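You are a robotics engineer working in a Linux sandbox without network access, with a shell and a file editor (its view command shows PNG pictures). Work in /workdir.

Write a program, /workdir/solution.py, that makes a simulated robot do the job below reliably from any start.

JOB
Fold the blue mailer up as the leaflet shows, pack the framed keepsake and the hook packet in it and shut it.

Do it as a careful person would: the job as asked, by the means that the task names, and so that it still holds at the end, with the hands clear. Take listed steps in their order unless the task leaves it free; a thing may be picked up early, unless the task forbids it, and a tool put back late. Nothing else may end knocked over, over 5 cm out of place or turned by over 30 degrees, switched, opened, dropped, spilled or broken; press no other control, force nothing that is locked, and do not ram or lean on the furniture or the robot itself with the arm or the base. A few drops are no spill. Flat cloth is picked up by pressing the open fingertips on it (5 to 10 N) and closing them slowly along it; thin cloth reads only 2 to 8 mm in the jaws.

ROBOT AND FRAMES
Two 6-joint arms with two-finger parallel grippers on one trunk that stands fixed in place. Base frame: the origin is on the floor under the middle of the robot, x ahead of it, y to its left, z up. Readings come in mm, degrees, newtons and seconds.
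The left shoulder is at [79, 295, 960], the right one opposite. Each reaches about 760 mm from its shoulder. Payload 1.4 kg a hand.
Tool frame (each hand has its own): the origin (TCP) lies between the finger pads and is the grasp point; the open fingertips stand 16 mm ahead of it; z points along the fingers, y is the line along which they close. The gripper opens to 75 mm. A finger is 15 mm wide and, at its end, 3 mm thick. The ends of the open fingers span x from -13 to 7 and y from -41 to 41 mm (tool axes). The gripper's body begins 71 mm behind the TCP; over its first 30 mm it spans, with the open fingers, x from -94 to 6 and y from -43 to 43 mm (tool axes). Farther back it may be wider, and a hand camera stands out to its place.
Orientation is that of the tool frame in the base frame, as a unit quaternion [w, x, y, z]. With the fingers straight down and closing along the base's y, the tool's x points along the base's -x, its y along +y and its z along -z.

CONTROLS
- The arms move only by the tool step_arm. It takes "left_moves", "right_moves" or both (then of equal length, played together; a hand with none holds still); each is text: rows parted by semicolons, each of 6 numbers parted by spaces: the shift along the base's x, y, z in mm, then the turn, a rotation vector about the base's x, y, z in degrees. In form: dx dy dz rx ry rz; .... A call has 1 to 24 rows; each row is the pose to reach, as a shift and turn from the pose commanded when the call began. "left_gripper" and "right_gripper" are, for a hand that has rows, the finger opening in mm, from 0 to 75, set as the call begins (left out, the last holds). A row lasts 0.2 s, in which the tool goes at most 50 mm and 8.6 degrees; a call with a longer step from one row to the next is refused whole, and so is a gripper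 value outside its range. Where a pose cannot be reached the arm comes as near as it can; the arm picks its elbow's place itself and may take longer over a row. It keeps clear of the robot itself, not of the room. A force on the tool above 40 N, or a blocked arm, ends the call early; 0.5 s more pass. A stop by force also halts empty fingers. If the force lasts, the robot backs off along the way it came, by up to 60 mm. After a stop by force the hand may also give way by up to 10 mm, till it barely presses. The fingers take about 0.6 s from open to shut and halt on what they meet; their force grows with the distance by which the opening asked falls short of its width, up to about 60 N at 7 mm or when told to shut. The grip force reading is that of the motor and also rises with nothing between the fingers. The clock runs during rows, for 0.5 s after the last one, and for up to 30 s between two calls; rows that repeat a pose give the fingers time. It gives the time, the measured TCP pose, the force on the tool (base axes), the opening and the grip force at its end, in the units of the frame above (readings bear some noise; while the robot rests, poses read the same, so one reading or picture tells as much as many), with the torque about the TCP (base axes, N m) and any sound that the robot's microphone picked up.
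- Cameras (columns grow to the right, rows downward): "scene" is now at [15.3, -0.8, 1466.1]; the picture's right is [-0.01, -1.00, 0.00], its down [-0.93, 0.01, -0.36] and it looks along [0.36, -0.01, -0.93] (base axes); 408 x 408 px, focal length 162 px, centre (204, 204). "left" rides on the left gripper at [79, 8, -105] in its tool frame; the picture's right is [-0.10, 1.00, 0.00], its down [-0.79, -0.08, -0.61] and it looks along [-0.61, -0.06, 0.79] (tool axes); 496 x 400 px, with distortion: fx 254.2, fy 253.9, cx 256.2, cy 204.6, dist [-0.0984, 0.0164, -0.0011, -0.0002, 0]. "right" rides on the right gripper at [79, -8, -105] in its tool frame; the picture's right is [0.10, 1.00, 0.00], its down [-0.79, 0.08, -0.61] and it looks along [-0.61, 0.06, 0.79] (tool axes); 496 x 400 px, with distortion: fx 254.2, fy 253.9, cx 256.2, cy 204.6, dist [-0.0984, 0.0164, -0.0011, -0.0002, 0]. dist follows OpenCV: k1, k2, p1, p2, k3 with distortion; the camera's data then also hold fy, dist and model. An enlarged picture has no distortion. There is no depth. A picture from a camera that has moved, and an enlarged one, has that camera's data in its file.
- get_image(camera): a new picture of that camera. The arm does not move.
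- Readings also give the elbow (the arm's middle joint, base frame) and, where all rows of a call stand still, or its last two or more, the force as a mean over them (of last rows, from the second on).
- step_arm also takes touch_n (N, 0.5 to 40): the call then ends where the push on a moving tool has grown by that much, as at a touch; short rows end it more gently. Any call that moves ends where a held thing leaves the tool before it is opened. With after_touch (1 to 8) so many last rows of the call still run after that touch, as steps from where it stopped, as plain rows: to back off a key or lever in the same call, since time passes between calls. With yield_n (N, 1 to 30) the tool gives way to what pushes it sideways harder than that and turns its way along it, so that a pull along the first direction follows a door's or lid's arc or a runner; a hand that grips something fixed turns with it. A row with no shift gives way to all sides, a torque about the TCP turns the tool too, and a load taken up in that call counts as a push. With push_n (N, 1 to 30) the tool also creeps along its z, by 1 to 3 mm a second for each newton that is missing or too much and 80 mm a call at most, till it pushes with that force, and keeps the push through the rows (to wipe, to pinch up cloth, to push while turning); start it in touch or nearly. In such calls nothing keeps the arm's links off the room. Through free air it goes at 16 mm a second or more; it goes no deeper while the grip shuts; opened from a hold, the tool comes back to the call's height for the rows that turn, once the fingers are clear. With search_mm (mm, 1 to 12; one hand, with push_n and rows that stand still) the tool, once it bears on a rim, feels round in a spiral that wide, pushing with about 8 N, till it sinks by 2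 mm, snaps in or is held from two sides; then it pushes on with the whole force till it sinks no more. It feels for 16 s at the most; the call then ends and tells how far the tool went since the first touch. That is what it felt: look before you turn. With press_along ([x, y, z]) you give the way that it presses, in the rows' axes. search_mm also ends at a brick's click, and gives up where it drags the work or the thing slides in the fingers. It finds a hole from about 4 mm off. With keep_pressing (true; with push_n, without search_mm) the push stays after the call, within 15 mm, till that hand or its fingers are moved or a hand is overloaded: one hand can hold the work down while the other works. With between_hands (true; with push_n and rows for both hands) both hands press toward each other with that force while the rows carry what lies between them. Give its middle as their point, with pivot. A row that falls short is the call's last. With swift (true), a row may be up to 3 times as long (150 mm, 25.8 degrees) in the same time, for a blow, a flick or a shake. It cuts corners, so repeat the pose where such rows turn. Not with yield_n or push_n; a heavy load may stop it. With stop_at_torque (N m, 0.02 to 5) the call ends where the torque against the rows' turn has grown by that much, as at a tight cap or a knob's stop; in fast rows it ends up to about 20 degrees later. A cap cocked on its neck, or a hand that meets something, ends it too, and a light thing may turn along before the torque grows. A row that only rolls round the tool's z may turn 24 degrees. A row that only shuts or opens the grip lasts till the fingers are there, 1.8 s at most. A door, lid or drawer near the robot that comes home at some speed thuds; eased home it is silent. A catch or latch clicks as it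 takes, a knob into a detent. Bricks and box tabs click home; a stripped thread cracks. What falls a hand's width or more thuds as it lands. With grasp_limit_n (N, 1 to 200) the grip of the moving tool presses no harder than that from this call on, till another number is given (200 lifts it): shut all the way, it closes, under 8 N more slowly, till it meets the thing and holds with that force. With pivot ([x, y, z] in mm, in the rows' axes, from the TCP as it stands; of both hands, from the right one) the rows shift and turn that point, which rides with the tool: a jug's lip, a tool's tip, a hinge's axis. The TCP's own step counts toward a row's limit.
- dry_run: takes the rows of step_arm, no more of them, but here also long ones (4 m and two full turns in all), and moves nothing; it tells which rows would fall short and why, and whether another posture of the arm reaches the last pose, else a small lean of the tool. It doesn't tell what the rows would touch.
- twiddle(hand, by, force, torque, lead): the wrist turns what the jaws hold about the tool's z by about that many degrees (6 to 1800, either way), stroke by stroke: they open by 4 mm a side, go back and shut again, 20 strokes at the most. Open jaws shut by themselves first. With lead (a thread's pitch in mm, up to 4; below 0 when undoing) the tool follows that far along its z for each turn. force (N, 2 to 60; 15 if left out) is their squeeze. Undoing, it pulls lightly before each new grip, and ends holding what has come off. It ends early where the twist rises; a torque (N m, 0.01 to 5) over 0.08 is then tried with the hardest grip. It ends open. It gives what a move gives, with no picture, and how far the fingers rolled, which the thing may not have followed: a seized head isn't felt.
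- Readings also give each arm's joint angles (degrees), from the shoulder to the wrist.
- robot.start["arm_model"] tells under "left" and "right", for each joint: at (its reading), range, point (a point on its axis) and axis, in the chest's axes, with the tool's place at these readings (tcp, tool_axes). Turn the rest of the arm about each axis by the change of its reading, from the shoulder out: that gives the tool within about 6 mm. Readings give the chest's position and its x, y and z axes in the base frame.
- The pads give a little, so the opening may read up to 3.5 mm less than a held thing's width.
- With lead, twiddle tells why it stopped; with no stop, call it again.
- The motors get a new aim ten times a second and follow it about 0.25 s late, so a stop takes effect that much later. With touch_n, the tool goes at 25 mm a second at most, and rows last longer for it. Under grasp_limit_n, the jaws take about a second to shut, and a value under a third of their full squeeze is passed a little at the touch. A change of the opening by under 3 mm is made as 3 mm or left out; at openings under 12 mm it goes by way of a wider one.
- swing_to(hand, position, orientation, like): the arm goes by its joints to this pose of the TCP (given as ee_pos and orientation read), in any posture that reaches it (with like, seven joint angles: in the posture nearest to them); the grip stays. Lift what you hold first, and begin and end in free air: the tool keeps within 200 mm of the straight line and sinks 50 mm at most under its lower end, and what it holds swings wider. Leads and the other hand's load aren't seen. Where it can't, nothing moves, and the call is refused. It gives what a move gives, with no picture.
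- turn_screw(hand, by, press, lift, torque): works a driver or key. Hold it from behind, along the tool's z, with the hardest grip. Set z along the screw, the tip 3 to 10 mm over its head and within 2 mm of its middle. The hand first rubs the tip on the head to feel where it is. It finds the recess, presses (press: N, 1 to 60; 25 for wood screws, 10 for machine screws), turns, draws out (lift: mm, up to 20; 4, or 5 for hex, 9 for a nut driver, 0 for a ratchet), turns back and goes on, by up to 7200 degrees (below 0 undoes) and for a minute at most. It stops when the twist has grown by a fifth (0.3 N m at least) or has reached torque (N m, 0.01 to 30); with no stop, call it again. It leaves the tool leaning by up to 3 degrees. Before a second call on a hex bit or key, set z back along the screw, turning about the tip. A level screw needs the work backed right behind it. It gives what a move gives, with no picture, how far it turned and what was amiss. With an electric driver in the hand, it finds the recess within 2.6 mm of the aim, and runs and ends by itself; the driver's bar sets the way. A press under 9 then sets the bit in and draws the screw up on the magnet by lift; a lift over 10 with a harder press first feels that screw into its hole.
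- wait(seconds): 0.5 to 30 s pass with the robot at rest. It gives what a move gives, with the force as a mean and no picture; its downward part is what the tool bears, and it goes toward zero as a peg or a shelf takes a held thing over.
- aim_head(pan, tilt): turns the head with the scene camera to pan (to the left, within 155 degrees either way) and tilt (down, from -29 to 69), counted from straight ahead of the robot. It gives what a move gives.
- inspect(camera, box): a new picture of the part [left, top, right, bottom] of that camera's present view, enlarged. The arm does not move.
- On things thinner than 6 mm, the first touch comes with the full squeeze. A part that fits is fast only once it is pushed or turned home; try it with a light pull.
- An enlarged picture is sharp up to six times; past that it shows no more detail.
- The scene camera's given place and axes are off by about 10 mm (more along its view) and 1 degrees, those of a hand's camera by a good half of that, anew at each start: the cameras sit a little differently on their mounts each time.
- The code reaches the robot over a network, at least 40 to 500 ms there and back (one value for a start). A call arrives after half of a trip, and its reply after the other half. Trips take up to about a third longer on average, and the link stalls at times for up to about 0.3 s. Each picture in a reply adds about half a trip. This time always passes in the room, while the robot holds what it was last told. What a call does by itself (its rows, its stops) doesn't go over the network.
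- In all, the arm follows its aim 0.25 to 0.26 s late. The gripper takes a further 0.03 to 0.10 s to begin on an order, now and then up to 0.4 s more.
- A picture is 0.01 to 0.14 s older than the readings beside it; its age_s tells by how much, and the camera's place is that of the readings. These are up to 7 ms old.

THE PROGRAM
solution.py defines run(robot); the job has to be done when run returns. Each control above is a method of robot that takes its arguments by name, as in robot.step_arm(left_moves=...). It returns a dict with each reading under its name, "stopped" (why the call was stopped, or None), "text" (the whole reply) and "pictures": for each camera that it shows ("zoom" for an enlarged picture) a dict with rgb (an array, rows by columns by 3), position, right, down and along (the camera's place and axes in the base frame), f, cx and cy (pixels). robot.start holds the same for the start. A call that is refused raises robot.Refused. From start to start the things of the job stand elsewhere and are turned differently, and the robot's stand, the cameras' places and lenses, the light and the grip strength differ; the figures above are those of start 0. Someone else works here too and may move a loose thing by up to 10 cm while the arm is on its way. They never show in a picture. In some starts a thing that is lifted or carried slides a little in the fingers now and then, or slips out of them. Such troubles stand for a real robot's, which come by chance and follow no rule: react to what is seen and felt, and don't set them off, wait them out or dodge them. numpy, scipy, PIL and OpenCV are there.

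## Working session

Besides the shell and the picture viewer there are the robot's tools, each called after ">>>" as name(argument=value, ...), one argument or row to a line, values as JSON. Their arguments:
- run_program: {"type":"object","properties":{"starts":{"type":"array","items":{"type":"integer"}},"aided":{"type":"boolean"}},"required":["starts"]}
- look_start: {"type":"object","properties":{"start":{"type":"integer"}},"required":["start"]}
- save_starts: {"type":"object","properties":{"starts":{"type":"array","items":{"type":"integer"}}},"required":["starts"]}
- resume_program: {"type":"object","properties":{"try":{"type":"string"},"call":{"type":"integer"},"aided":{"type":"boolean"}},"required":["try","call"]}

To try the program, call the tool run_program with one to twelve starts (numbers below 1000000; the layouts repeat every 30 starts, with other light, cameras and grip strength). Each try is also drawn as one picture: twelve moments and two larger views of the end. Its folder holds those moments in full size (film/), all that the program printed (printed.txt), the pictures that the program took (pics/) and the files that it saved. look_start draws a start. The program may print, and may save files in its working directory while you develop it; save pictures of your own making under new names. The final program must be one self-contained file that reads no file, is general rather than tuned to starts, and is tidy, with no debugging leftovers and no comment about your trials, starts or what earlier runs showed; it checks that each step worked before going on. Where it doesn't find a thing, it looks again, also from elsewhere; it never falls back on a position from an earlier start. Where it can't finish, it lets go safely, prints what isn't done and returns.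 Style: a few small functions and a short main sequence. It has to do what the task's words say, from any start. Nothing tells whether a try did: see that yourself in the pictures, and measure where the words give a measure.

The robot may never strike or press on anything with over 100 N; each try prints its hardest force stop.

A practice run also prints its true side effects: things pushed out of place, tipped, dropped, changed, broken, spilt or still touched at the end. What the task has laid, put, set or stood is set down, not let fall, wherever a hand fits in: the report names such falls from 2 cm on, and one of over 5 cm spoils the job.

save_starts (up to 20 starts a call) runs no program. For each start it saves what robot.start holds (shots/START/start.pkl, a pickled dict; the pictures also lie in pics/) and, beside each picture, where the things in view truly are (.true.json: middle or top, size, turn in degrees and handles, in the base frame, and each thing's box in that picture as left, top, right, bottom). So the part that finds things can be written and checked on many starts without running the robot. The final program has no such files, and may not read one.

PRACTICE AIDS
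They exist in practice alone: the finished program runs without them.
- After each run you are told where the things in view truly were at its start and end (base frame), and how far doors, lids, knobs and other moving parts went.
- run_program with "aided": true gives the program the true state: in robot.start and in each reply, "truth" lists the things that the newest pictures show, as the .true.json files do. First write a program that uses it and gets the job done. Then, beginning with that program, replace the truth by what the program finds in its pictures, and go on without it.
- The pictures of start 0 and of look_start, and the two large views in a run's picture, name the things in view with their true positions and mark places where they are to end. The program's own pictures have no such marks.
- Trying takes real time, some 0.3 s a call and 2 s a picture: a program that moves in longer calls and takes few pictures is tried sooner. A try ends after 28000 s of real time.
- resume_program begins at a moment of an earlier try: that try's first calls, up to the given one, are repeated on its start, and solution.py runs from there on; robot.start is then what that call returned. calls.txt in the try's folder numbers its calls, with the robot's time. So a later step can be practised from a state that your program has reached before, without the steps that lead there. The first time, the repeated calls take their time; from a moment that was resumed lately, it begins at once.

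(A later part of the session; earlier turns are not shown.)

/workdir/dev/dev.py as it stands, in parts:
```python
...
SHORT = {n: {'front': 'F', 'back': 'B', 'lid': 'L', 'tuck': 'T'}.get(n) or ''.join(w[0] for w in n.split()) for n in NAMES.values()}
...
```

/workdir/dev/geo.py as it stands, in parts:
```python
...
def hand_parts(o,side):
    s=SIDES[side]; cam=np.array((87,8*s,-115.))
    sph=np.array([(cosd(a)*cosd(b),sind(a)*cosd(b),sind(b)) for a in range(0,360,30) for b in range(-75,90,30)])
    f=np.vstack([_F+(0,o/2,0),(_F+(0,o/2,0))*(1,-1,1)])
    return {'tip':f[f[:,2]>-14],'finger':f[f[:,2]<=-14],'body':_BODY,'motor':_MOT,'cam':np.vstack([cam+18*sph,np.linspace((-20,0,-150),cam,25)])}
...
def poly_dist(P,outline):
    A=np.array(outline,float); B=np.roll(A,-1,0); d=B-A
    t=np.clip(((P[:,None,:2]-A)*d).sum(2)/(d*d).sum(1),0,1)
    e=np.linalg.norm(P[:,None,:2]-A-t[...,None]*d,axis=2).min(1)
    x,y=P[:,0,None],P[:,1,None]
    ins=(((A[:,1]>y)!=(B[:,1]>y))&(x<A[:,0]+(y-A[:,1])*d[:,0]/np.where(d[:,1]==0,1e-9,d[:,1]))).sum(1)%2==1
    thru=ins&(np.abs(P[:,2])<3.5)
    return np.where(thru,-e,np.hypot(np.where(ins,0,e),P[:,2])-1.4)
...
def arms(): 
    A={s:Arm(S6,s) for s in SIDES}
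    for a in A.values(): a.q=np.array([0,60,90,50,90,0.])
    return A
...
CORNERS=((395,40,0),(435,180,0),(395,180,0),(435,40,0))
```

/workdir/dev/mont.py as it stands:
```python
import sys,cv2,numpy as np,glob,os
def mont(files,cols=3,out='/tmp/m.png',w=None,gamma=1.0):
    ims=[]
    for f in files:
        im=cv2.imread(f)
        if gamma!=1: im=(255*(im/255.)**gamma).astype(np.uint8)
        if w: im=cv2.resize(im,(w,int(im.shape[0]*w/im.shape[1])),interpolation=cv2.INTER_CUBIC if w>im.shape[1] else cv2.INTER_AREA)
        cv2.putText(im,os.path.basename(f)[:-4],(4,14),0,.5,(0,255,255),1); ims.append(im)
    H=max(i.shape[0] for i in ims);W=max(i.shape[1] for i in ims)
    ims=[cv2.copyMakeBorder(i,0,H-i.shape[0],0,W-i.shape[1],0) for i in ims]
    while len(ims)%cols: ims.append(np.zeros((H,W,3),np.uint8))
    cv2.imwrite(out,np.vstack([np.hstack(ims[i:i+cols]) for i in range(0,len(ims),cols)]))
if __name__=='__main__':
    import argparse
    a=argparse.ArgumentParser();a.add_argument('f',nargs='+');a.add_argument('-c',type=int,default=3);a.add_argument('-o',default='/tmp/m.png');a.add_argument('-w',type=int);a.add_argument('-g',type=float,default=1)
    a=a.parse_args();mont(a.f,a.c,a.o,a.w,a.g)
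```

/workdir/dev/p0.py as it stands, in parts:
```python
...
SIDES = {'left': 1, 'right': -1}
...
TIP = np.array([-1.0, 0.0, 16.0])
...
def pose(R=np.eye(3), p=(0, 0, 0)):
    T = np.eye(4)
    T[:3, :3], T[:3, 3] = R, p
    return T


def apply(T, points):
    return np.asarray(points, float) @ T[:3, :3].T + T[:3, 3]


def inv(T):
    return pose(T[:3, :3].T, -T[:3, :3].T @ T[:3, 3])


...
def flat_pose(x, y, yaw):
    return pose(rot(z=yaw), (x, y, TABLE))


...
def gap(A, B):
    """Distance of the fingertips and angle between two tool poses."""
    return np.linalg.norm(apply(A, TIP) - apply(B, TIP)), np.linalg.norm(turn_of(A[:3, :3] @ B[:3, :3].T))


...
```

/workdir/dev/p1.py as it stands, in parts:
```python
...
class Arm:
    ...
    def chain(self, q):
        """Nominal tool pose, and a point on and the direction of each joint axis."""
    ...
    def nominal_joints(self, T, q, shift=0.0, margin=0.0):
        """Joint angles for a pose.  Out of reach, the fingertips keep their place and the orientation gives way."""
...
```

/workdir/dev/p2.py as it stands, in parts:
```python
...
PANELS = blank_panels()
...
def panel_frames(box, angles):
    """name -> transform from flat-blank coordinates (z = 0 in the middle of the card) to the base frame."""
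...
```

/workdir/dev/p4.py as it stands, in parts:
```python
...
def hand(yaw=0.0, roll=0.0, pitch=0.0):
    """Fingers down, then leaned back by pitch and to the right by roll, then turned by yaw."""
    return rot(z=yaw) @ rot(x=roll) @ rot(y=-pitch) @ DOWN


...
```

```bash
cd /workdir/dev; cat dev.py geo.py e15.py e16.py e17.py e19.py mk.sh last.sh lib.py plan.py; cat /tmp/t4.py
```

```text
# ======== development aids
import pickle, sys, time, os
np.set_printoptions(precision=1, suppress=True, linewidth=170)
class Tee:
    def __init__(s): s.f = open('out.txt', 'w')
    def write(s, x): s.f.write(x); s.f.flush()
    def flush(s): pass
NAMES = {'front wall': 'front', 'back wall': 'back', 'lid': 'lid', 'tuck flap': 'tuck'}
for _s in SIDES:
    NAMES.update({f'{_s} {a}': f'{_s} {b}' for a, b in (('front ear', 'front ear'), ('back ear', 'back ear'), ('outer wall', 'outer'), ('wall top', 'rim'), ('inner wall', 'inner'), ('lid wing', 'wing'))})
SHORT = {n: {'front': 'F', 'back': 'B', 'lid': 'L', 'tuck': 'T'}.get(n) or ''.join(w[0] for w in n.split()) for n in NAMES.values()}
class Dev:
    trace = (); states = {}; head = None
    n = 0; true = {}; truebox = None; things = {}; log = []; fresh = set(); views = []
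_call = Rig.call
def dcall(self, name, **kw):
    r = _call(self, name, **kw); Dev.n += 1
    if r.get('stopped'): print('   STOP', Dev.n, r['stopped'])
    elif name == 'step_arm':
        extra = [l for l in r['text'].split('\n') if l and not l.startswith(('t:', 'left_', 'right_', 'chest', 'head pan', 'left joints allow', 'right joints allow', 'stops so far'))]
        if extra: print('   NOTE', Dev.n, ' | '.join(extra)[:250])
    if r.get('truth'):
        Dev.fresh = set(); A = []; Q = []
        for t in r['truth']:
            n = t['name'].replace('blue mailer ', ''); Dev.things[n] = t
            if n in NAMES:
                Dev.true[NAMES[n]] = t['now']; Dev.fresh.add(NAMES[n])
        m = Dev.things.get('blue mailer')
        if m: Dev.truebox = flat_pose(*m['centre'][:2], m['yaw'] + 90)
    Dev.log.append((Dev.n, name, kw, {k: v for k, v in r.items() if k != 'pictures'}, {s: (a.q.copy(), a.command.copy(), a.goal.copy()) for s, a in self.arms.items()}))
    Dev.states[Dev.n] = pickle.dumps(({k: v for k, v in self.__dict__.items() if k not in ('robot', 'arms', 'reading', 'head_view')}, {s: a.__dict__ for s, a in self.arms.items()}, Dev.n, Dev.true, Dev.things))
    Dev.head = self.head_view
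    return r
Rig.call = dcall
def place_of(T): return np.r_[T[:2, 3], np.degrees(np.arctan2(T[1, 0], T[0, 0]))]
def show(rig, tag='', *sides):
    m = Dev.things.get('blue mailer')
    s = '#%d %s | ' % (Dev.n, tag)
    if m:
        d = place_of(inv(rig.box) @ Dev.truebox @ getattr(rig, 'gauge', np.eye(4)))
        if np.abs(d).max() > 1.5: s += 'd(%d %d %d) ' % tuple(np.round(d))
        if m['tilt'] or m['centre'][2] > 742: s += 'tilt %d z %d ' % (m['tilt'], m['centre'][2] - 741)
        s += ' '.join('%s=%d%s' % (SHORT[n], round(a), '' if n in Dev.fresh else '?') for n in PANELS for a in [Dev.true.get(n, 0)] if abs(a) >= 1.5)
    for h in sides:
        a = rig.arms[h]; Bi = inv(rig.box)
        s += ' | %s %s e%s F%s o%.0f' % (h[0], apply(Bi @ a.true(), TIP), apply(Bi @ a.true(), TIP) - apply(Bi @ a.goal, TIP), np.round(Bi[:3, :3] @ rig.reading[h + '_ft_force']).astype(int), a.opening)
        if np.abs(a.push[:3]).max() > .5: s += ' p%s' % np.round(Bi[:3, :3] @ a.push[:3]).astype(int)
    print(s)
def snap(rig, name, cam='scene', at=(30, 0, 30), radius=190):
    v = head_view(rig, apply(rig.box, at), radius) if cam == 'scene' else hand_view(rig, cam)
    cv2.imwrite(name + '.png', v.rgb[:, :, ::-1])
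    pickle.dump((v.__dict__, rig.box, dict(Dev.true), Dev.truebox, {s: (a.true(), a.opening, a.q) for s, a in rig.arms.items()}), open(name + '.pkl', 'wb'))
    return v
def checkpoint(rig, name):
    rig.call('wait', seconds=0.5)
    st = {k: v for k, v in rig.__dict__.items() if k not in ('robot', 'arms', 'reading')}
    pickle.dump((st, {s: a.__dict__ for s, a in rig.arms.items()}, Dev.n, Dev.true, Dev.things), open(f'ck_{name}.pkl', 'wb'))
    print('== checkpoint', name, 'call', Dev.n, 't', rig.reading['t'])
def restore(robot, path, call=None):
    if call is None: st, arms, Dev.n, Dev.true, Dev.things = pickle.load(open('/workdir/runs/' + path, 'rb'))
    else:
        Dev.states, head = pickle.load(open('/workdir/runs/' + path + '/states.pkl', 'rb')); Dev.states = {k: v for k, v in Dev.states.items() if k <= call}
        st, arms, Dev.n, Dev.true, Dev.things = pickle.loads(Dev.states[call]); st['head_view'] = head
    rig = Rig.__new__(Rig); rig.__dict__.update(st); rig.robot = robot; rig.reading = robot.start; rig.arms = {}
    for s, d in arms.items():
        a = Arm.__new__(Arm); a.__dict__.update(d); rig.arms[s] = a; a.__dict__.setdefault('trail', {1: FRICTION.copy(), -1: FRICTION.copy()})
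    m = Dev.things.get('blue mailer')
    if m: Dev.truebox = flat_pose(*m['centre'][:2], m['yaw'] + 90)
    return rig
def run(robot):
    sys.stdout = Tee(); t = time.time()
    try: main(robot)
    except Exception:
        import traceback; traceback.print_exc(file=sys.stdout)
    finally:
        pickle.dump(Dev.log, open('log.pkl', 'wb')); pickle.dump((Dev.states, Dev.head), open('states.pkl', 'wb')); print('real %.0f s' % (time.time() - t))
_move = Rig.move
def dmove(self, *a, **kw):
    r = _move(self, *a, **kw)
    if Dev.trace: show(self, '.', *Dev.trace)
    return r
Rig.move = dmove
def sync(rig):
    if not hasattr(rig, 'gauge'): rig.gauge = inv(Dev.truebox) @ rig.box
    rig.box = Dev.truebox @ rig.gauge
    rig.angles.update({n: a for n, a in Dev.true.items()})
exec(open('/workdir/dev/lib.py').read())
def _hull_pts(tip, base, z0, z1, step=4):
    out=[]
    for t in np.linspace(0,1,int(abs(z1-z0)/step)+2):
        x0,x1,y0,y1=(1-t)*np.array(tip)+t*np.array(base); z=z0+t*(z1-z0)
        xs=np.linspace(x0,x1,int((x1-x0)/step)+2); ys=np.linspace(y0,y1,int(abs(y1-y0)/step)+2)
        out+= [(x,y,z) for x in xs for y in (y0,y1)]+[(x,y,z) for x in (x0,x1) for y in ys]
    return np.array(out)
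_F=_hull_pts((-8,7,0,3),(-85,6,0,28),16,-66)
_BODY=_hull_pts((-94,6,-43,43),(-94,6,-43,43),-71,-101,6)
_MOT=np.array([(-44+30*cosd(a),30*sind(a),z) for a in range(0,360,15) for z in range(-105,-195,-8)])
def hand_parts(o,side):
    s=SIDES[side]; cam=np.array((87,8*s,-115.))
    sph=np.array([(cosd(a)*cosd(b),sind(a)*cosd(b),sind(b)) for a in range(0,360,30) for b in range(-75,90,30)])
    f=np.vstack([_F+(0,o/2,0),(_F+(0,o/2,0))*(1,-1,1)])
    return {'tip':f[f[:,2]>-14],'finger':f[f[:,2]<=-14],'body':_BODY,'motor':_MOT,'cam':np.vstack([cam+18*sph,np.linspace((-20,0,-150),cam,25)])}
def arm_parts(arm,q):
    T,p,ax=arm.chain(q); sph=np.array([(cosd(a)*cosd(b),sind(a)*cosd(b),sind(b)) for a in range(0,360,30) for b in range(-75,90,30)])
    return {'wrist':np.vstack([p[3]+42*sph,p[4]+42*sph]),'fore':np.vstack([c+32*sph for c in np.linspace(p[2],p[3],12)])}
def poly_dist(P,outline):
    A=np.array(outline,float); B=np.roll(A,-1,0); d=B-A
    t=np.clip(((P[:,None,:2]-A)*d).sum(2)/(d*d).sum(1),0,1)
    e=np.linalg.norm(P[:,None,:2]-A-t[...,None]*d,axis=2).min(1)
    x,y=P[:,0,None],P[:,1,None]
    ins=(((A[:,1]>y)!=(B[:,1]>y))&(x<A[:,0]+(y-A[:,1])*d[:,0]/np.where(d[:,1]==0,1e-9,d[:,1]))).sum(1)%2==1
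    thru=ins&(np.abs(P[:,2])<3.5)
    return np.where(thru,-e,np.hypot(np.where(ins,0,e),P[:,2])-1.4)
def clearance(arm,T,q,o,box,angles,ignore=(),others=None):
    parts={k:apply(T,v) for k,v in hand_parts(o,arm.side).items()}; parts.update(arm_parts(arm,q))
    out=[]; fr=panel_frames(box,angles)
    for k,P in parts.items():
        out.append((P[:,2].min()-TABLE,k,'table'))
        for n,F in fr.items():
            if (k,n) in ignore or (k in('tip','finger') and n in ignore): continue
            L=apply(inv(F),P)
            if np.abs(L[:,2]).min()>30: continue
            out.append((poly_dist(L,PANELS[n][3]).min(),k,SHORT.get(n,n)))
        for n,Q in (others or {}).items():
            from scipy.spatial import cKDTree
            out.append((cKDTree(Q).query(P)[0].min(),k,n))
    return sorted(out),parts
def check(arm,T,o,box,angles,ignore=(),tag='',q0=None,n=3,others=None,quiet=False):
    q=arm.joints_for(T,arm.q if q0 is None else q0); arm.q=q; A=arm.true(q); d,a=gap(A,T)
    c,parts=clearance(arm,A,q,o,box,angles,ignore,others)
    if not quiet: print('%-14s q%s miss %.0fmm %.0fdeg |'%(tag,np.round(q).astype(int),d,a),', '.join('%s-%s %.0f'%(k,m,x) for x,k,m in c[:n] if x<25))
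    return np.vstack(list(parts.values()))
S6=start(6)
def arms(): 
    A={s:Arm(S6,s) for s in SIDES}
    for a in A.values(): a.q=np.array([0,60,90,50,90,0.])
    return A
from scipy.spatial import cKDTree
class Dry(Rig):
    """runs step functions without a robot; prints the worst clearances and misses of each move"""
    def __init__(s, box, angles, ignore=(), limit=12):
        s.arms=arms(); s.box=flat_pose(*box); s.angles=dict(angles); s.ignore=ignore; s.limit=limit; s.tag=''; s.n=0; s.cloud={}
        for side,a in s.arms.items(): a.q=np.array([-40.0,10,105,60,90,-20]); a.goal=a.command=a.true(); a.opening=75
        s.reading={'t':0}
    def call(s,name,**kw): return {}
    def settle(s,*a,**k): pass
    def send(s,commands,**o):
        s.n+=1
        for side in commands:
            if side+'_gripper' in o: s.arms[side].opening=o[side+'_gripper']
        worst={}; miss=(0,0)
        for i in range(len(next(iter(commands.values())))):
            for side in commands:
                a=s.arms[side]; path=a.dry_path
                if i>=len(path): continue
                T=path[i]; a.q=a.joints_for(T); A=a.true(); miss=np.maximum(miss,gap(A,T))
                c,parts=clearance(a,A,a.q,a.opening,s.box,s.angles,s.ignore,{'other':v for k,v in s.cloud.items() if k!=side})
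                P=s.cloud[side]=np.vstack(list(parts.values()))
                for k,Q in parts.items():
                    if k!='fore': c.append((np.hypot(np.maximum(Q[:,0]-152,0),np.maximum(np.abs(Q[:,2]-885)-15,0)).min()-15,k,'plate'))
                    low=Q[apply(inv(s.box),Q)[:,1]<-250]
                    if len(low): c.append((low[:,2].min()-TABLE-23,k,'goods'))
                for x,k,m in c:
                    if m=='other': x-=25
                    key=side[0]+'.'+k+'-'+m; worst[key]=min(worst.get(key,99),x)
        bad=sorted((x,k) for k,x in worst.items() if x<s.limit and not k.endswith('tip-table'))
        if bad or miss[0]>2 or miss[1]>4:
            fr=sys._getframe()
            while fr.f_code.co_name in ('send','move','dmove','swing'): fr=fr.f_back
            print('  %s:%d'%(fr.f_code.co_name,s.n),'miss %.0fmm %.0fdeg'%tuple(miss) if miss[0]>2 or miss[1]>4 else '',', '.join('%s %.0f'%(k,x) for x,k in bad[:5]),' '.join(str(np.round(s.arms[h].q).astype(int)) for h in commands if miss[1]>4))
        return True
    def swing(s,pace=7,**targets):
        for side,q in targets.items():
            a=s.arms[side]; a.dry_path=[a.true(a.q+(q-a.q)*t) for t in np.linspace(0,1,12)]; a.goal=a.true(q)
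        s.send({side:s.arms[side].dry_path for side in targets})
        for side,q in targets.items(): s.arms[side].q=q
def _cmds(self,path,push): self.dry_path=list(path); return list(path)
Arm.commands=_cmds
def show(*a,**k): pass
def snap(*a,**k): pass
CORNERS=((395,40,0),(435,180,0),(395,180,0),(435,40,0))
def ear_tool(F,beta,r0,d0,s):
    z=-np.array([sind(beta),s*cosd(beta),0]); x=np.array([-cosd(beta),s*sind(beta),0])
    return F@pose(np.array([x,np.cross(z,x),z]).T,(61.5+r0,s*(100+d0),0))
def main(robot):
    rig=restore(robot,'009_start6/ck_cal.pkl'); sync(rig); Dev.trace=('left',)
    c=Crease(rig,'left','front',45,60,flip=True)
    print('prise',c.prise(25,25,18,(10,30,48))); sync(rig); rest=rig.angles['front']
    c.move(c.tool(c.edge(rest)+(8,25),0,25,35),70)
    Dev.trace=('right',)
    hold_down(rig,'right',(25,-50),hand(35,0,20)); sync(rig)
    Dev.trace=('left',)
    depth=22
    at=lambda a,dx=0:c.tool(c.edge(a)+(dx,-depth),0,25,35)
    def force(a,k=1):
        F=c.frame()[:3,:3]@(0,-sind(a),cosd(a))*0.009*(0.45*a)/0.06*k
        return {'left':F}
    c.move([at(rest,8),at(rest,-2)],pace=10)
    for a in (45,65,88): c.move(at(a,-3),push=force(a),pace=6)
    print('checkpoint',Dev.n)
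    for o in (45,20): c.move(c.tool(c.edge(88)+(0,-depth),0,25,o/2),o,push=force(88),rows=2)
    Q=lambda a:c.tool(c.edge(a,depth),a-90,25)
    c.move(Q(90),0,push=force(88,.7),grasp_limit_n=60,hold=4)
    for a in (110,130,148): c.move(Q(a),push=force(a,.6),pace=12)
    snap(rig,'s0'); rig.call('wait',seconds=9); show(rig,'held','left','right')
    c.move([Q(120),Q(90)],pace=25)
    Dev.trace=('right',)
    let_up(rig,'right'); sync(rig); print('checkpoint',Dev.n)
    # tilt
    hinge=lambda psi:rig.box@about(np.array([-61.5,0,0]),(0,-1,0),psi)
    grasp=inv(rig.box)@rig.arms['left'].goal
    def E(psi,th,ph,out=0): return ear_tool(panel_frames(hinge(psi),{'back':th,'right back ear':ph})['right back ear'],24,40,32,-1)@pose(p=(0,0,-out))
    Dev.trace=('left','right')
    rig.move(left=hinge(25)@grasp,right=raised(E(25,0,15,90),40),grip={'right':60},pace=30)
    rig.move(right=E(22,0,15,60)); rig.settle('right'); snap(rig,'s1')
    rig.move(right=E(22,0,15),pace=12)
    rig.move(right=E(22,0,15),grip={'right':0},grasp_limit_n=60,hold=5); snap(rig,'s2')
    print('checkpoint',Dev.n)
    rig.move(grip={'left':30},grasp_limit_n=200,hold=2); rig.move(left=raised(rig.arms['left'].goal,90)); park(rig,'left')
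    Dev.trace=('right',)
    for k in ((22,25,15),(20,50,8),(20,75,0),(15,100,-8),(10,125,-15),(8,148,-18)):
        rig.move(right=E(*k),pace=12,push={'right':(0,0,-k[1]/35)})
    snap(rig,'s3'); rig.call('wait',seconds=9); show(rig,'held','right')
    rig.move(right=[E(8,120,-12),E(6,90,0)],pace=20)
    rig.move(grip={'right':30},grasp_limit_n=200,hold=2)
    rig.move(right=E(6,90,0,70)); rig.move(right=raised(rig.arms['right'].goal,80)); snap(rig,'s4'); print(Dev.n)
def ear_tool(F,beta,r0,d0,s):
    z=-np.array([sind(beta),s*cosd(beta),0]); x=np.array([-cosd(beta),s*sind(beta),0])
    return F@pose(np.array([x,np.cross(z,x),z]).T,(61.5+r0,s*(100+d0),0))
def main(robot):
    rig=restore(robot,'022_start6',93); sync(rig); Dev.trace=('left',)
    c=Crease(rig,'left','front',45,60,flip=True)
    depth=14
    Q=lambda a:c.tool(c.edge(a,depth),a-90,25)
    def load(a):
        M=c.frame()[:3,0]*9*(0.34*a+9)
        return {'left':np.r_[0,0,-4,M]}
    c.move(Q(90),push=load(90))
    let_up(rig,'right'); park(rig,'right')
    for a in (110,130,148): c.move(Q(a),push=load(a),pace=12)
    snap(rig,'s0'); rig.call('wait',seconds=9); show(rig,'held','left')
    c.move([Q(120),Q(86)],pace=25)
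    sync(rig); print('checkpoint',Dev.n)
    # tilt
    hinge=lambda psi:rig.box@about(np.array([-61.5,0,0]),(0,-1,0),psi)
    grasp=inv(rig.box)@rig.arms['left'].goal
    def E(psi,th,ph,out=0): return ear_tool(panel_frames(hinge(psi),{'back':th,'right back ear':ph})['right back ear'],24,40,32,-1)@pose(p=(0,0,-out))
    Dev.trace=('left','right')
    rig.move(left=hinge(30)@grasp,right=raised(E(22,0,15,90),40),grip={'right':60},pace=30)
    rig.move(right=E(22,0,15,60)); rig.settle('right'); snap(rig,'s1')
    rig.move(right=E(22,0,15),pace=12)
    rig.move(right=E(22,0,15),grip={'right':0},grasp_limit_n=60,hold=5); snap(rig,'s2')
    print('checkpoint',Dev.n)
    rig.move(grip={'left':30},grasp_limit_n=200,hold=2); rig.move(left=raised(rig.arms['left'].goal,90)); park(rig,'left')
    Dev.trace=('right',)
    for k in ((22,25,15),(20,50,8),(20,75,0),(15,100,-8),(10,125,-15),(8,148,-18)):
        M=9*(0.34*k[1]+9)
        rig.move(right=E(*k),pace=12,push={'right':np.r_[0,0,-M/123,-rig.box[:3,1]*M]})
    snap(rig,'s3'); rig.call('wait',seconds=9); show(rig,'held','right')
    rig.move(right=[E(8,120,-12),E(6,90,0)],pace=20)
    rig.move(grip={'right':30},grasp_limit_n=200,hold=2)
    rig.move(right=E(6,90,0,70)); rig.move(right=raised(rig.arms['right'].goal,80)); snap(rig,'s4'); print(Dev.n)
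def ear_tool(F,beta,r0,d0,s):
    z=-np.array([sind(beta),s*cosd(beta),0]); x=np.array([-cosd(beta),s*sind(beta),0])
    return F@pose(np.array([x,np.cross(z,x),z]).T,(61.5+r0,s*(100+d0),0))
def main(robot):
    rig=restore(robot,'023_start6',103); sync(rig)
    hinge=lambda psi:rig.box@about(np.array([-61.5,0,0]),(0,-1,0),psi)
    rolled=rig.box@about(np.array([0,164,0]),(-1,0,0),13)
    grasp=inv(rig.box)@rig.arms['left'].true()
    def E(b,th,ph,out=0): return ear_tool(panel_frames(b,{'back':th,'right back ear':ph})['right back ear'],24,40,32,-1)@pose(p=(0,0,-out))
    Dev.trace=('left','right')
    rig.move(left=rolled@grasp,right=raised(E(rolled,0,18,90),40),grip={'right':66},pace=30)
    print([(n,Dev.things[n]['centre']) for n in ('right back ear','right lid wing','right inner wall','back wall')], apply(panel_frames(rolled,{})['right back ear'],(90,-127,0)))
    rig.move(right=E(rolled,0,18,60)); rig.settle('right'); snap(rig,'s1')
    rig.move(right=E(rolled,0,18),pace=12)
    rig.move(right=E(rolled,0,18),grip={'right':0},grasp_limit_n=60,hold=5); snap(rig,'s2')
    print('checkpoint',Dev.n)
    rig.move(grip={'left':30},grasp_limit_n=200,hold=2); rig.move(left=raised(rig.arms['left'].goal,90)); park(rig,'left')
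    Dev.trace=('right',)
    for k in ((22,10,25),(22,25,18),(20,50,8),(20,75,0),(15,100,-8),(10,125,-15),(8,146,-18)):
        M=4*(0.34*k[1]+9)
        rig.move(right=E(hinge(k[0]),*k[1:]),pace=12,push={'right':np.r_[0,0,-M/123,-rig.box[:3,1]*M]})
    snap(rig,'s3'); rig.call('wait',seconds=9); show(rig,'held','right')
    rig.move(right=[E(hinge(8),120,-12),E(hinge(6),88,0)],pace=20)
    rig.move(grip={'right':30},grasp_limit_n=200,hold=2)
    rig.move(right=E(hinge(6),88,0,70)); rig.move(right=raised(rig.arms['right'].goal,80)); snap(rig,'s4'); print(Dev.n)
def main(robot):
    rig=restore(robot,'024_start6',130); sync(rig)
    rig.angles={'front':82,'back':84}
    for side in ('right','left'):
        o=OTHER[side]; Dev.trace=()
        hold_floor(rig,o); Dev.trace=(side,)
        for wall in ('back','front'): push_ear(rig,side,wall,146)
        Dev.trace=(); let_up(rig,o); rig.move(pace=40,**{o:aside(rig,o)}); show(rig,'done')
    park(rig); snap(rig,'s0'); sync(rig); print('checkpoint',Dev.n); Dev.trace=('left',)
    g=grab_front(rig)
    for e in (-103,103):
        rig.move(left=[rolled(rig,e,a)@g for a in (15,30,45)],push={'left':(0,0,-2)})
        rig.call('wait',seconds=5); show(rig,'held','left'); snap(rig,'s1' if e<0 else 's2')
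        rig.move(left=[rolled(rig,e,a)@g for a in (30,15,0)])
    let_go_front(rig); snap(rig,'s3'); print(Dev.n)
#!/bin/bash
cd /workdir/dev; cat p[0-9].py dev.py "$@" > ../solution.py; python3 -m py_compile ../solution.py
#!/bin/bash
# print out.txt of the newest run(s)
cd /workdir/runs; n=$(ls -d * | tail -1 | cut -d_ -f1); for d in ${n}_*; do echo "--- $d"; cat $d/out.txt; done; ln -sfn /workdir/runs/$(ls -d * | tail -1) /workdir/dev/last
import glob
exec(''.join(open(f).read() for f in sorted(glob.glob('/workdir/dev/p[0-9].py')))+open('/workdir/dev/dev.py').read())
def start(s): return pickle.load(open(f'/workdir/shots/{s%30}/start.pkl','rb'))
exec(open('/workdir/dev/lib.py').read())
import json
def truth(s):
    d=json.load(open(f'/workdir/shots/{s%30}/pics/000_scene.true.json')); return {t['name']:t for t in d['things']}
if __name__=='__main__':
  ims=[]
  for s in range(30):
    st=start(s); v=View(st['pictures']['scene']); tr=truth(s)
    im=v.from_above((100,-650),(850,1350),0.19,740)[::-1,::-1,::-1].copy()
    im=(255*(im/255.)**0.75).astype(np.uint8)
    px=lambda p:(int(im.shape[1]-1-(p[1]+650)*.19),int(im.shape[0]-1-(p[0]-100)*.19))
    m=tr['blue mailer']; B=flat_pose(*m['centre'][:2],m['yaw']+90)
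    for n,p in PANELS.items(): cv2.polylines(im,[np.array([px(apply(B,(*q,0))) for q in p[3]])],True,(255,255,0),1)
    b=tr.get('goods board')
    if b:
        G=flat_pose(*b['centre'][:2],b['yaw']); cv2.polylines(im,[np.array([px(apply(G,(a*70,c*100,0))) for a,c in((1,1),(1,-1),(-1,-1),(-1,1))])],True,(0,0,255),1)
    cv2.circle(im,px((380,0)),2,(0,255,255),-1)
    cv2.putText(im,str(s),(3,14),0,.5,(0,255,255),1); ims.append(im)
    print(s,m['centre'][:2],m['yaw']+90,b and (b['centre'][:2],b['yaw']),[n for n in tr if not n.startswith(('blue','goods','hook','framed'))])
  cv2.imwrite('/tmp/m.png',np.vstack([np.hstack(ims[i:i+5]) for i in range(0,30,5)]))
exec(open('/workdir/dev/geo.py').read())
for b in CORNERS[:2]:
  rig=Dry(b,{'front':82,'back':84},limit=10); print(b)
  for side in ('right','left'):
    o=OTHER[side]; rig.ignore=('floor',); hold_floor(rig,o)
    for wall in ('back','front'):
        E=f'{side} {wall} ear'; print(' ',E); rig.ignore=(); 
        _m=rig.move; cnt=[0]
        def mv(*a,**k):
            cnt[0]+=1
            if cnt[0]==3: rig.ignore=(E,); rig.angles[E]=90
            if cnt[0]==4: rig.angles[E]=85
            return _m(*a,**k)
        rig.move=mv; push_ear(rig,side,wall,146); del rig.move
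    rig.ignore=('floor',); let_up(rig,o); rig.move(**{o:aside(rig,o)})
  park(rig)
```

```bash
cd /workdir/dev; python3 mont.py last/s0.png last/s1.png last/s2.png last/s3.png -c 2 -w 700 -g 0.7
```

```text
(no output)
```

View /tmp/m.png

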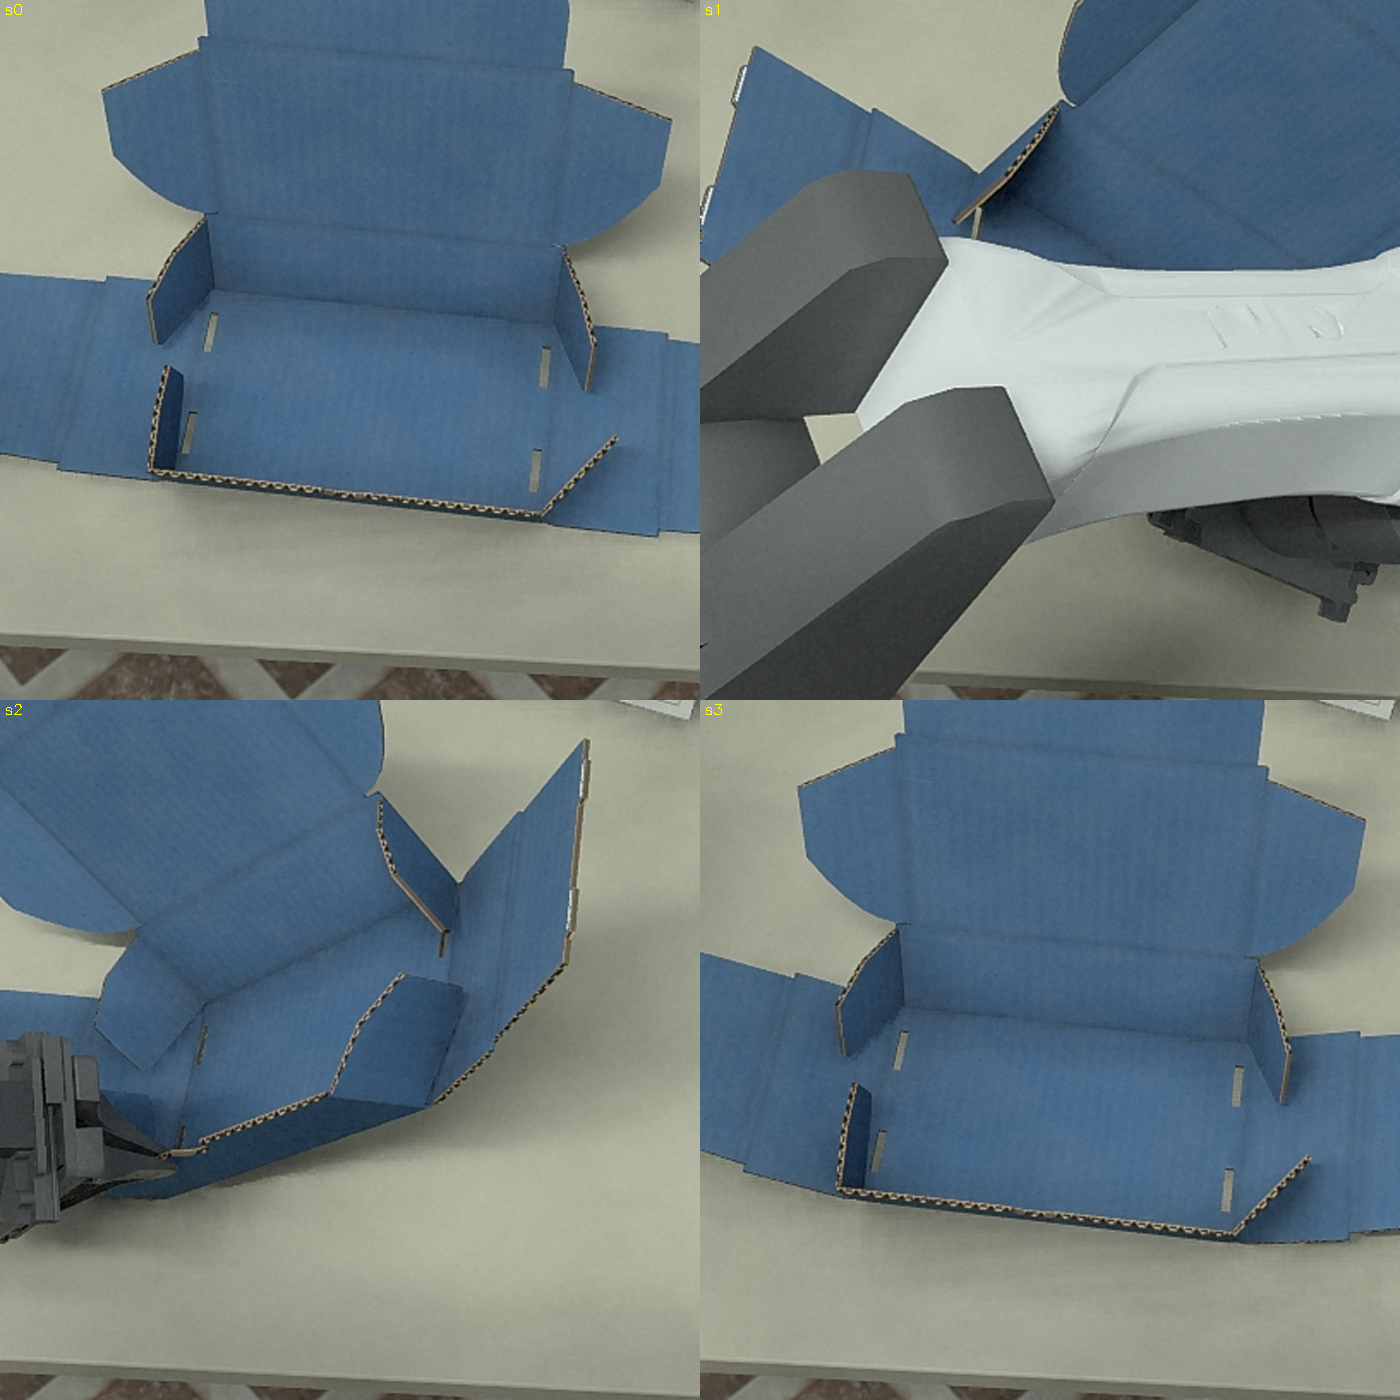

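```bash
cd /workdir/dev; cat > search.py <<'EOF'
exec(open('/workdir/dev/geo.py').read())
import itertools
def sparse(o,side):
    P=hand_parts(o,side); out={}
    for k,Q in P.items():
        st=3 if k=='tip' else 7
        _,i=np.unique(np.round(Q/st),axis=0,return_index=True); out[k]=Q[i]
    return out
_SP={}
def clear(T,o,side,states,skip=(),cap=25):
    """T in the box frame; states: list of angle dicts; returns {(part,panel):clearance}"""
    if (o,side) not in _SP: _SP[o,side]=sparse(o,side)
    res={}
    for k,Q in _SP[o,side].items():
        P=apply(T,Q)
        if k!='tip': res[k,'table']=P[:,2].min()
        for fr in states:
            for n,F in fr.items():
                if (k,n) in skip: continue
                L=apply(F,P); A=np.array(PANELS[n][3]); lo,hi=A.min(0)-cap,A.max(0)+cap
                m=(np.abs(L[:,2])<cap)&(L[:,:2]>lo).all(1)&(L[:,:2]<hi).all(1)
                if m.any(): res[k,n]=min(res.get((k,n),99),poly_dist(L[m],PANELS[n][3]).min())
    return res
def frames(angles): return {n:inv(F) for n,F in panel_frames(np.eye(4),angles).items()}
_A=arms()
def reach(T,side,corners=CORNERS):
    """worst orientation miss over the working poses, least joint margin"""
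    a=_A[side]; worst=0; margin=99; qs=[]
    for b in corners:
        G=flat_pose(*b)@T; q=a.nominal_joints(G,np.array([0,60,90,50,90,0.]),margin=3.0); d,an=gap(a.chain(q)[0],G)
        worst=max(worst,an+d); margin=min(margin,np.minimum(q-a.low,a.high-q)[3:].min()); qs.append(q)
        if worst>6: break
    return worst,margin,qs
def local(place,R,point=TIP): return pose(R,np.asarray(place,float)-R@point)
EOF
cat > /tmp/s1.py <<'EOF'
exec(open('/workdir/dev/search.py').read())
wall=sys.argv[1]; t=1 if wall=='back' else -1; side='left'; name=f'left {wall} ear'
for phi in (0,45,90,120,145):
    base={'front':82,'back':84,name:phi}
    if wall=='front': base['left back ear']=88
    lean=(92,84) if phi<100 else (84,79)
    st=[frames({**base,'back':b}) for b in lean]
    st=[{n:F for n,F in fr.items() if not n.startswith('right') and (i==0 or n!=name)} for i,fr in enumerate(st)]
    E=panel_frames(np.eye(4),base)[name]; st[0][name]=inv(E)
    place=apply(E,(t*(61.5+17),145,-8))
    out=[]
    for y,r,p in itertools.product(range(-60,61,20),range(20,71,10),range(-10,51,10)):
        T=local(place,hand(y,-r,p)); c=clear(T,0,side,st,skip={('tip',name),('tip','floor'),('tip','left outer'),('tip','left rim'),('tip','left inner')})
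        c['finger',name]=c.get(('finger',name),25)+20
        k=min(c,key=c.get); out.append((min(c[k],22),y,r,p,k))
    out.sort(key=lambda o:-o[0]); print(phi,np.round(place)); n=0
    for c,y,r,p,k in out[:70]:
        w=[reach(local(place*[1,s,1],hand(s*y,-s*r,p)),sd) for sd,s in SIDES.items()]
        if max(x[0] for x in w)<3:
            print('   c%.0f yaw %d roll %d pitch %d'%(c,y,r,p),k[0],SHORT.get(k[1],k[1]),'margin %.0f'%min(x[1] for x in w)); n+=1
            if n>=7: break
EOF
(timeout 500 python3 /tmp/s1.py back > /tmp/b.txt &  timeout 500 python3 /tmp/s1.py front > /tmp/f.txt; wait); cat /tmp/b.txt /tmp/f.txt
```

```text
0 [ 71. 145.  17.]
   c22 yaw -40 roll 40 pitch 30 finger lbe margin 8
   c22 yaw -40 roll 40 pitch 40 finger li margin 27
   c22 yaw -20 roll 40 pitch 10 body lw margin 3
   c22 yaw -20 roll 40 pitch 20 finger lbe margin 25
   c22 yaw -20 roll 40 pitch 30 finger lbe margin 40
   c22 yaw -20 roll 50 pitch 20 finger li margin 8
   c22 yaw 0 roll 40 pitch 0 finger lbe margin 9
45 [ 37. 137.  21.]
   c22 yaw -40 roll 50 pitch 30 finger li margin 3
   c22 yaw -20 roll 40 pitch 30 body lw margin 40
   c22 yaw -20 roll 40 pitch 40 finger table margin 35
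   c22 yaw -20 roll 50 pitch 10 body lw margin 3
   c22 yaw -20 roll 50 pitch 20 finger table margin 19
   c22 yaw -20 roll 50 pitch 30 finger lr margin 32
   c22 yaw 0 roll 40 pitch 20 body lw margin 45
90 [ 19. 108.  23.]
   c22 yaw 0 roll 40 pitch 40 body lw margin 37
   c22 yaw 0 roll 50 pitch 30 finger lw margin 34
   c22 yaw 0 roll 50 pitch 40 finger lo margin 23
   c22 yaw 0 roll 60 pitch 10 body lw margin 29
   c22 yaw 0 roll 60 pitch 20 body li margin 26
   c22 yaw 20 roll 50 pitch 10 body lw margin 39
   c22 yaw 20 roll 50 pitch 20 body lfe margin 40
120 [21. 84. 23.]
   c22 yaw 0 roll 20 pitch 40 body lfe margin 57
   c22 yaw 0 roll 30 pitch 40 body lfe margin 47
   c22 yaw 20 roll 60 pitch 10 finger table margin 29
   c22 yaw 60 roll 20 pitch 20 body F margin 4
   c22 yaw 60 roll 30 pitch 0 body lw margin 14
   c21 yaw 20 roll 20 pitch 30 body lw margin 47
   c19 yaw 40 roll 50 pitch -10 body lw margin 37
145 [31. 68. 22.]
   c22 yaw 0 roll 20 pitch 40 finger lbe margin 58
   c22 yaw 0 roll 30 pitch 40 body lfe margin 49
   c22 yaw 0 roll 40 pitch 40 body lfe margin 38
   c19 yaw 0 roll 50 pitch 40 body lfe margin 25
   c19 yaw 20 roll 20 pitch 40 body F margin 45
   c18 yaw 20 roll 30 pitch 30 body lw margin 46
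   c17 yaw 40 roll 20 pitch 30 body lw margin 23
0 [-72. 145.  17.]
   c22 yaw -60 roll 20 pitch 30 finger lfe margin 40
   c22 yaw -60 roll 20 pitch 40 finger lfe margin 34
   c22 yaw -60 roll 30 pitch 30 finger lfe margin 29
   c22 yaw -60 roll 30 pitch 40 finger lfe margin 31
   c22 yaw -60 roll 40 pitch 30 finger lfe margin 15
   c22 yaw -60 roll 40 pitch 40 finger li margin 17
   c22 yaw -40 roll 20 pitch 30 finger lfe margin 52
45 [-38. 137.  22.]
   c22 yaw -60 roll 20 pitch 40 body lw margin 39
   c22 yaw -60 roll 30 pitch 40 body lw margin 29
   c22 yaw -60 roll 40 pitch 40 body lw margin 14
   c22 yaw -40 roll 20 pitch 30 finger lfe margin 52
   c22 yaw -40 roll 20 pitch 40 finger lfe margin 44
   c22 yaw -40 roll 30 pitch 30 finger lfe margin 45
   c22 yaw -40 roll 30 pitch 40 finger table margin 40
90 [-19. 108.  24.]
   c20 yaw 60 roll 60 pitch 0 tip lbe margin 3
   c20 yaw 60 roll 50 pitch 0 tip lbe margin 14
   c19 yaw 60 roll 40 pitch 0 tip lbe margin 13
   c19 yaw 60 roll 60 pitch -10 tip lbe margin 7
   c19 yaw 60 roll 30 pitch 0 tip lbe margin 12
   c19 yaw 60 roll 20 pitch 0 tip lbe margin 12
   c19 yaw 20 roll 60 pitch 30 tip lbe margin 3
120 [-21.  84.  24.]
   c17 yaw 0 roll 60 pitch 30 tip lbe margin 16
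   c16 yaw 40 roll 50 pitch 0 tip lbe margin 31
   c16 yaw 0 roll 50 pitch 30 finger F margin 33
   c15 yaw 40 roll 60 pitch 0 finger F margin 17
   c14 yaw 20 roll 60 pitch 10 tip lbe margin 26
   c14 yaw 20 roll 60 pitch 20 finger F margin 12
   c14 yaw -20 roll 40 pitch 40 tip lbe margin 36
145 [-32.  68.  23.]
   c15 yaw -60 roll 20 pitch 30 body L margin 49
   c15 yaw -20 roll 20 pitch 20 finger lfe margin 63
   c12 yaw -60 roll 30 pitch 50 finger F margin 32
   c12 yaw -60 roll 20 pitch 40 finger F margin 44
   c12 yaw 0 roll 20 pitch 10 finger lbe margin 57
   c11 yaw -40 roll 30 pitch 30 body lw margin 47
   c11 yaw 0 roll 60 pitch 20 finger F margin 26
```

```bash
cd /workdir/dev; cat > /tmp/s2.py <<'EOF'
exec(open('/workdir/dev/search.py').read())
side='left'
def test(wall,other,stages,yaws,rolls,pitches,lever=42):
    t=1 if wall=='back' else -1; name=f'left {wall} ear'; print(wall,other)
    for phi in (0,30,60,90,105,120,135,148):
        base={'front':82,'back':84,name:phi,**other}
        st=[frames({**base,'back':b}) for b in ((92,84) if phi<100 and wall=='back' else (84,79))]
        E=panel_frames(np.eye(4),base)[name]
        for fr in st: fr[name]=inv(E)
        place=apply(E,(t*(61.5+17),100+lever,-8)); y,r,p=(np.interp(phi,stages,a) for a in (yaws,rolls,pitches))
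        c=clear(local(place,hand(y,-r,p)),0,side,st,skip={('tip','floor'),('tip','left outer')})
        w=[reach(local(place*[1,s,1],hand(s*y,-s*r,p)),sd) for sd,s in SIDES.items()]
        print('  ',phi,np.round(place),'miss %.0f marg %.0f'%(max(x[0] for x in w),min(x[1] for x in w)),', '.join('%s-%s %.0f'%(k[0],SHORT.get(k[1],k[1]),v) for k,v in sorted(c.items(),key=lambda x:x[1])[:5] if v<22))
test('back',{},[0,45,90,140],[0,0,0,0],[48,48,45,33],[8,24,36,40])
test('front',{'left back ear':87},[0,45,90,140],[0,0,0,-10],[30,30,30,22],[15,22,25,18])
test('front',{},[0,45,90,140],[0,0,0,-10],[30,30,30,22],[15,22,20,15])
test('back',{'left front ear':87},[0,45,90,140],[0,0,0,0],[48,48,45,28],[8,22,28,40])
EOF
python3 /tmp/s2.py
```

```text
back {}
   0 [ 71. 142.  17.] miss 0 marg 24 tip-lbe -16, finger-lbe 2, tip-lr 20
   30 [ 49. 140.  20.] miss 0 marg 37 tip-lbe -15, finger-lbe 4, tip-lr 22
   60 [ 31. 128.  22.] miss 0 marg 37 tip-lbe -13, finger-lbe 10
   90 [ 22. 108.  23.] miss 0 marg 37 tip-lbe -9, finger-lbe 17
   105 [21. 97. 23.] miss 0 marg 40 tip-lbe 3, finger-lbe 19
   120 [23. 86. 23.] miss 0 marg 42 tip-lbe 4, finger-lbe 21
   135 [28. 76. 22.] miss 0 marg 44 tip-lbe 3, finger-lbe 17
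   148 [34. 69. 21.] miss 0 marg 46 tip-lbe 3, finger-lbe 14
front {'left back ear': 87}
   0 [-72. 142.  17.] miss 0 marg 55 tip-lfe -17, finger-lfe 3
   30 [-50. 140.  20.] miss 0 marg 54 tip-lfe -13, finger-lfe 6
   60 [-32. 128.  23.] miss 0 marg 53 tip-lfe -10, finger-lfe 11
   90 [-22. 108.  24.] miss 0 marg 54 tip-lfe 2, finger-lfe 8, tip-lbe 19
   105 [-22.  97.  24.] miss 0 marg 57 tip-lfe -22, finger-lfe 5, tip-lbe 13, finger-lbe 18
   120 [-24.  86.  24.] miss 0 marg 60 tip-lfe -23, finger-lfe -8, tip-lbe 10, finger-lbe 12
   135 [-29.  76.  23.] miss 0 marg 62 tip-lfe -23, finger-lfe -6, finger-lbe 11, tip-lbe 13, finger-F 19
   148 [-35.  69.  22.] miss 0 marg 63 tip-lfe -24, finger-lfe -9, finger-F 14, tip-F 16, finger-lbe 17
front {}
   0 [-72. 142.  17.] miss 0 marg 55 tip-lfe -17, finger-lfe 3
   30 [-50. 140.  20.] miss 0 marg 54 tip-lfe -13, finger-lfe 6
   60 [-32. 128.  23.] miss 0 marg 54 tip-lfe -10, finger-lfe 11
   90 [-22. 108.  24.] miss 0 marg 55 tip-lfe 3, finger-lfe 9
   105 [-22.  97.  24.] miss 0 marg 58 tip-lfe -19, finger-lfe 6
   120 [-24.  86.  24.] miss 0 marg 60 tip-lfe -22, finger-lfe 3
   135 [-29.  76.  23.] miss 0 marg 63 tip-lfe -23, finger-lfe -5, finger-F 22
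   148 [-35.  69.  22.] miss 0 marg 64 tip-lfe -22, finger-lfe -8, finger-F 16, tip-F 17
back {'left front ear': 87}
   0 [ 71. 142.  17.] miss 0 marg 24 tip-lbe -16, finger-lbe 2, tip-lr 20
   30 [ 49. 140.  20.] miss 0 marg 38 tip-lbe -15, finger-lbe 5, tip-lr 22
   60 [ 31. 128.  22.] miss 0 marg 37 tip-lbe -13, finger-lbe 9
   90 [ 22. 108.  23.] miss 0 marg 39 tip-lbe -8, body-lw 15, tip-lfe 15, finger-lfe 16, finger-lw 16
   105 [21. 97. 23.] miss 0 marg 45 tip-lbe 3, finger-lfe 6, tip-lfe 8, finger-lbe 19, body-lw 20
   120 [23. 86. 23.] miss 0 marg 52 finger-lfe 1, tip-lbe 4, tip-lfe 8, finger-lbe 18
   135 [28. 76. 22.] miss 0 marg 51 finger-lfe -1, tip-lbe 3, tip-lfe 14, finger-lbe 15, body-lfe 17
   148 [34. 69. 21.] miss 0 marg 51 tip-lbe 2, finger-lfe 2, body-lfe 13, finger-lbe 13
```

```bash
cd /workdir/dev; cat > /tmp/s2.py <<'EOF'
exec(open('/workdir/dev/search.py').read())
side='left'
HP=hand_parts(0,side); FP=np.vstack([HP['tip'],HP['finger']])
def test(wall,other,stages,yaws,rolls,pitches,lever=42):
    t=1 if wall=='back' else -1; name=f'left {wall} ear'; print(wall,other)
    for phi in (0,30,60,90,105,120,135,148):
        base={'front':82,'back':84,name:phi,**other}
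        st=[frames({**base,'back':b}) for b in ((92,84) if phi<100 and wall=='back' else (84,79))]
        E=panel_frames(np.eye(4),base)[name]
        for fr in st: fr.pop(name)
        place=apply(E,(t*(61.5+17),100+lever,-8)); y,r,p=(np.interp(phi,stages,a) for a in (yaws,rolls,pitches))
        T=local(place,hand(y,-r,p)); c=clear(T,0,side,st,skip={('tip','floor'),('tip','left outer')})
        L=apply(inv(E)@T,FP); L=L[poly_dist(L*[1,1,0],PANELS[name][3])<=0]; k=L[L[:,2].argmax()]
        w=[reach(local(place*[1,s,1],hand(s*y,-s*r,p)),sd) for sd,s in SIDES.items()]
        print('  ',phi,np.round(place),'contact r%.0f d%.0f n%.0f'%(abs(k[0])-61.5,k[1]-100,k[2]),'miss %.0f marg %.0f'%(max(x[0] for x in w),min(x[1] for x in w)),', '.join('%s-%s %.0f'%(k[0],SHORT.get(k[1],k[1]),v) for k,v in sorted(c.items(),key=lambda x:x[1])[:5] if v<22))
test('back',{},[0,45,90,140],[0,0,0,0],[48,48,45,33],[-3,22,36,40])
test('front',{'left back ear':87},[0,45,90,140],[0,0,0,-10],[35,35,35,32],[40,35,18,2])
test('front',{'left back ear':87},[0,45,90,140],[-30,-20,0,-30],[25,30,35,30],[35,30,18,12])
EOF
python3 /tmp/s2.py
```

```text
back {}
   0 [ 71. 142.  17.] contact r43 d55 n1 miss 4 marg 3 tip-lr 21
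   30 [ 49. 140.  20.] contact r37 d57 n1 miss 0 marg 39 tip-lr 22
   60 [ 31. 128.  22.] contact r16 d46 n-0 miss 0 marg 37 
   90 [ 22. 108.  23.] contact r15 d48 n-3 miss 0 marg 37 
   105 [21. 97. 23.] contact r15 d49 n-4 miss 0 marg 40 
   120 [23. 86. 23.] contact r23 d38 n-6 miss 0 marg 42 
   135 [28. 76. 22.] contact r23 d39 n-5 miss 0 marg 44 
   148 [34. 69. 21.] contact r23 d40 n-4 miss 0 marg 46 
front {'left back ear': 87}
   0 [-72. 142.  17.] contact r43 d57 n3 miss 0 marg 24 
   30 [-50. 140.  20.] contact r41 d55 n-2 miss 0 marg 36 
   60 [-32. 128.  23.] contact r21 d48 n-4 miss 0 marg 47 
   90 [-22. 108.  24.] contact r18 d34 n-4 miss 0 marg 50 tip-lbe 17
   105 [-22.  97.  24.] contact r18 d35 n-3 miss 0 marg 52 tip-lbe 8, finger-lbe 11, body-lw 21
   120 [-24.  86.  24.] contact r19 d36 n-2 miss 0 marg 52 tip-lbe 1, finger-lbe 3, body-lw 10, body-L 17, finger-lw 21
   135 [-29.  76.  23.] contact r19 d37 n-1 miss 0 marg 44 finger-lbe -3, body-lw -0, tip-lbe 6, body-L 9, finger-lw 14
   148 [-35.  69.  22.] contact r20 d39 n-0 miss 0 marg 43 finger-lbe -1, body-lw 3, body-L 10, finger-lw 16, tip-lbe 16
front {'left back ear': 87}
   0 [-72. 142.  17.] contact r42 d58 n17 miss 0 marg 46 
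   30 [-50. 140.  20.] contact r45 d52 n6 miss 0 marg 47 tip-lr 22
   60 [-32. 128.  23.] contact r39 d58 n-2 miss 0 marg 48 
   90 [-22. 108.  24.] contact r18 d34 n-4 miss 0 marg 50 tip-lbe 17
   105 [-22.  97.  24.] contact r18 d35 n-3 miss 0 marg 51 tip-lbe 8, finger-lbe 11, body-lw 20
   120 [-24.  86.  24.] contact r18 d35 n-3 miss 0 marg 51 tip-lbe 1, finger-lbe 2, body-lw 6, finger-lw 17
   135 [-29.  76.  23.] contact r18 d36 n-2 miss 0 marg 44 body-lw -20, finger-lbe 5, body-L 10, finger-lw 11, tip-lbe 13
   148 [-35.  69.  22.] contact r18 d37 n-1 miss 0 marg 43 body-lw -17, body-L 7, finger-lbe 12, finger-lw 16, finger-L 16
```

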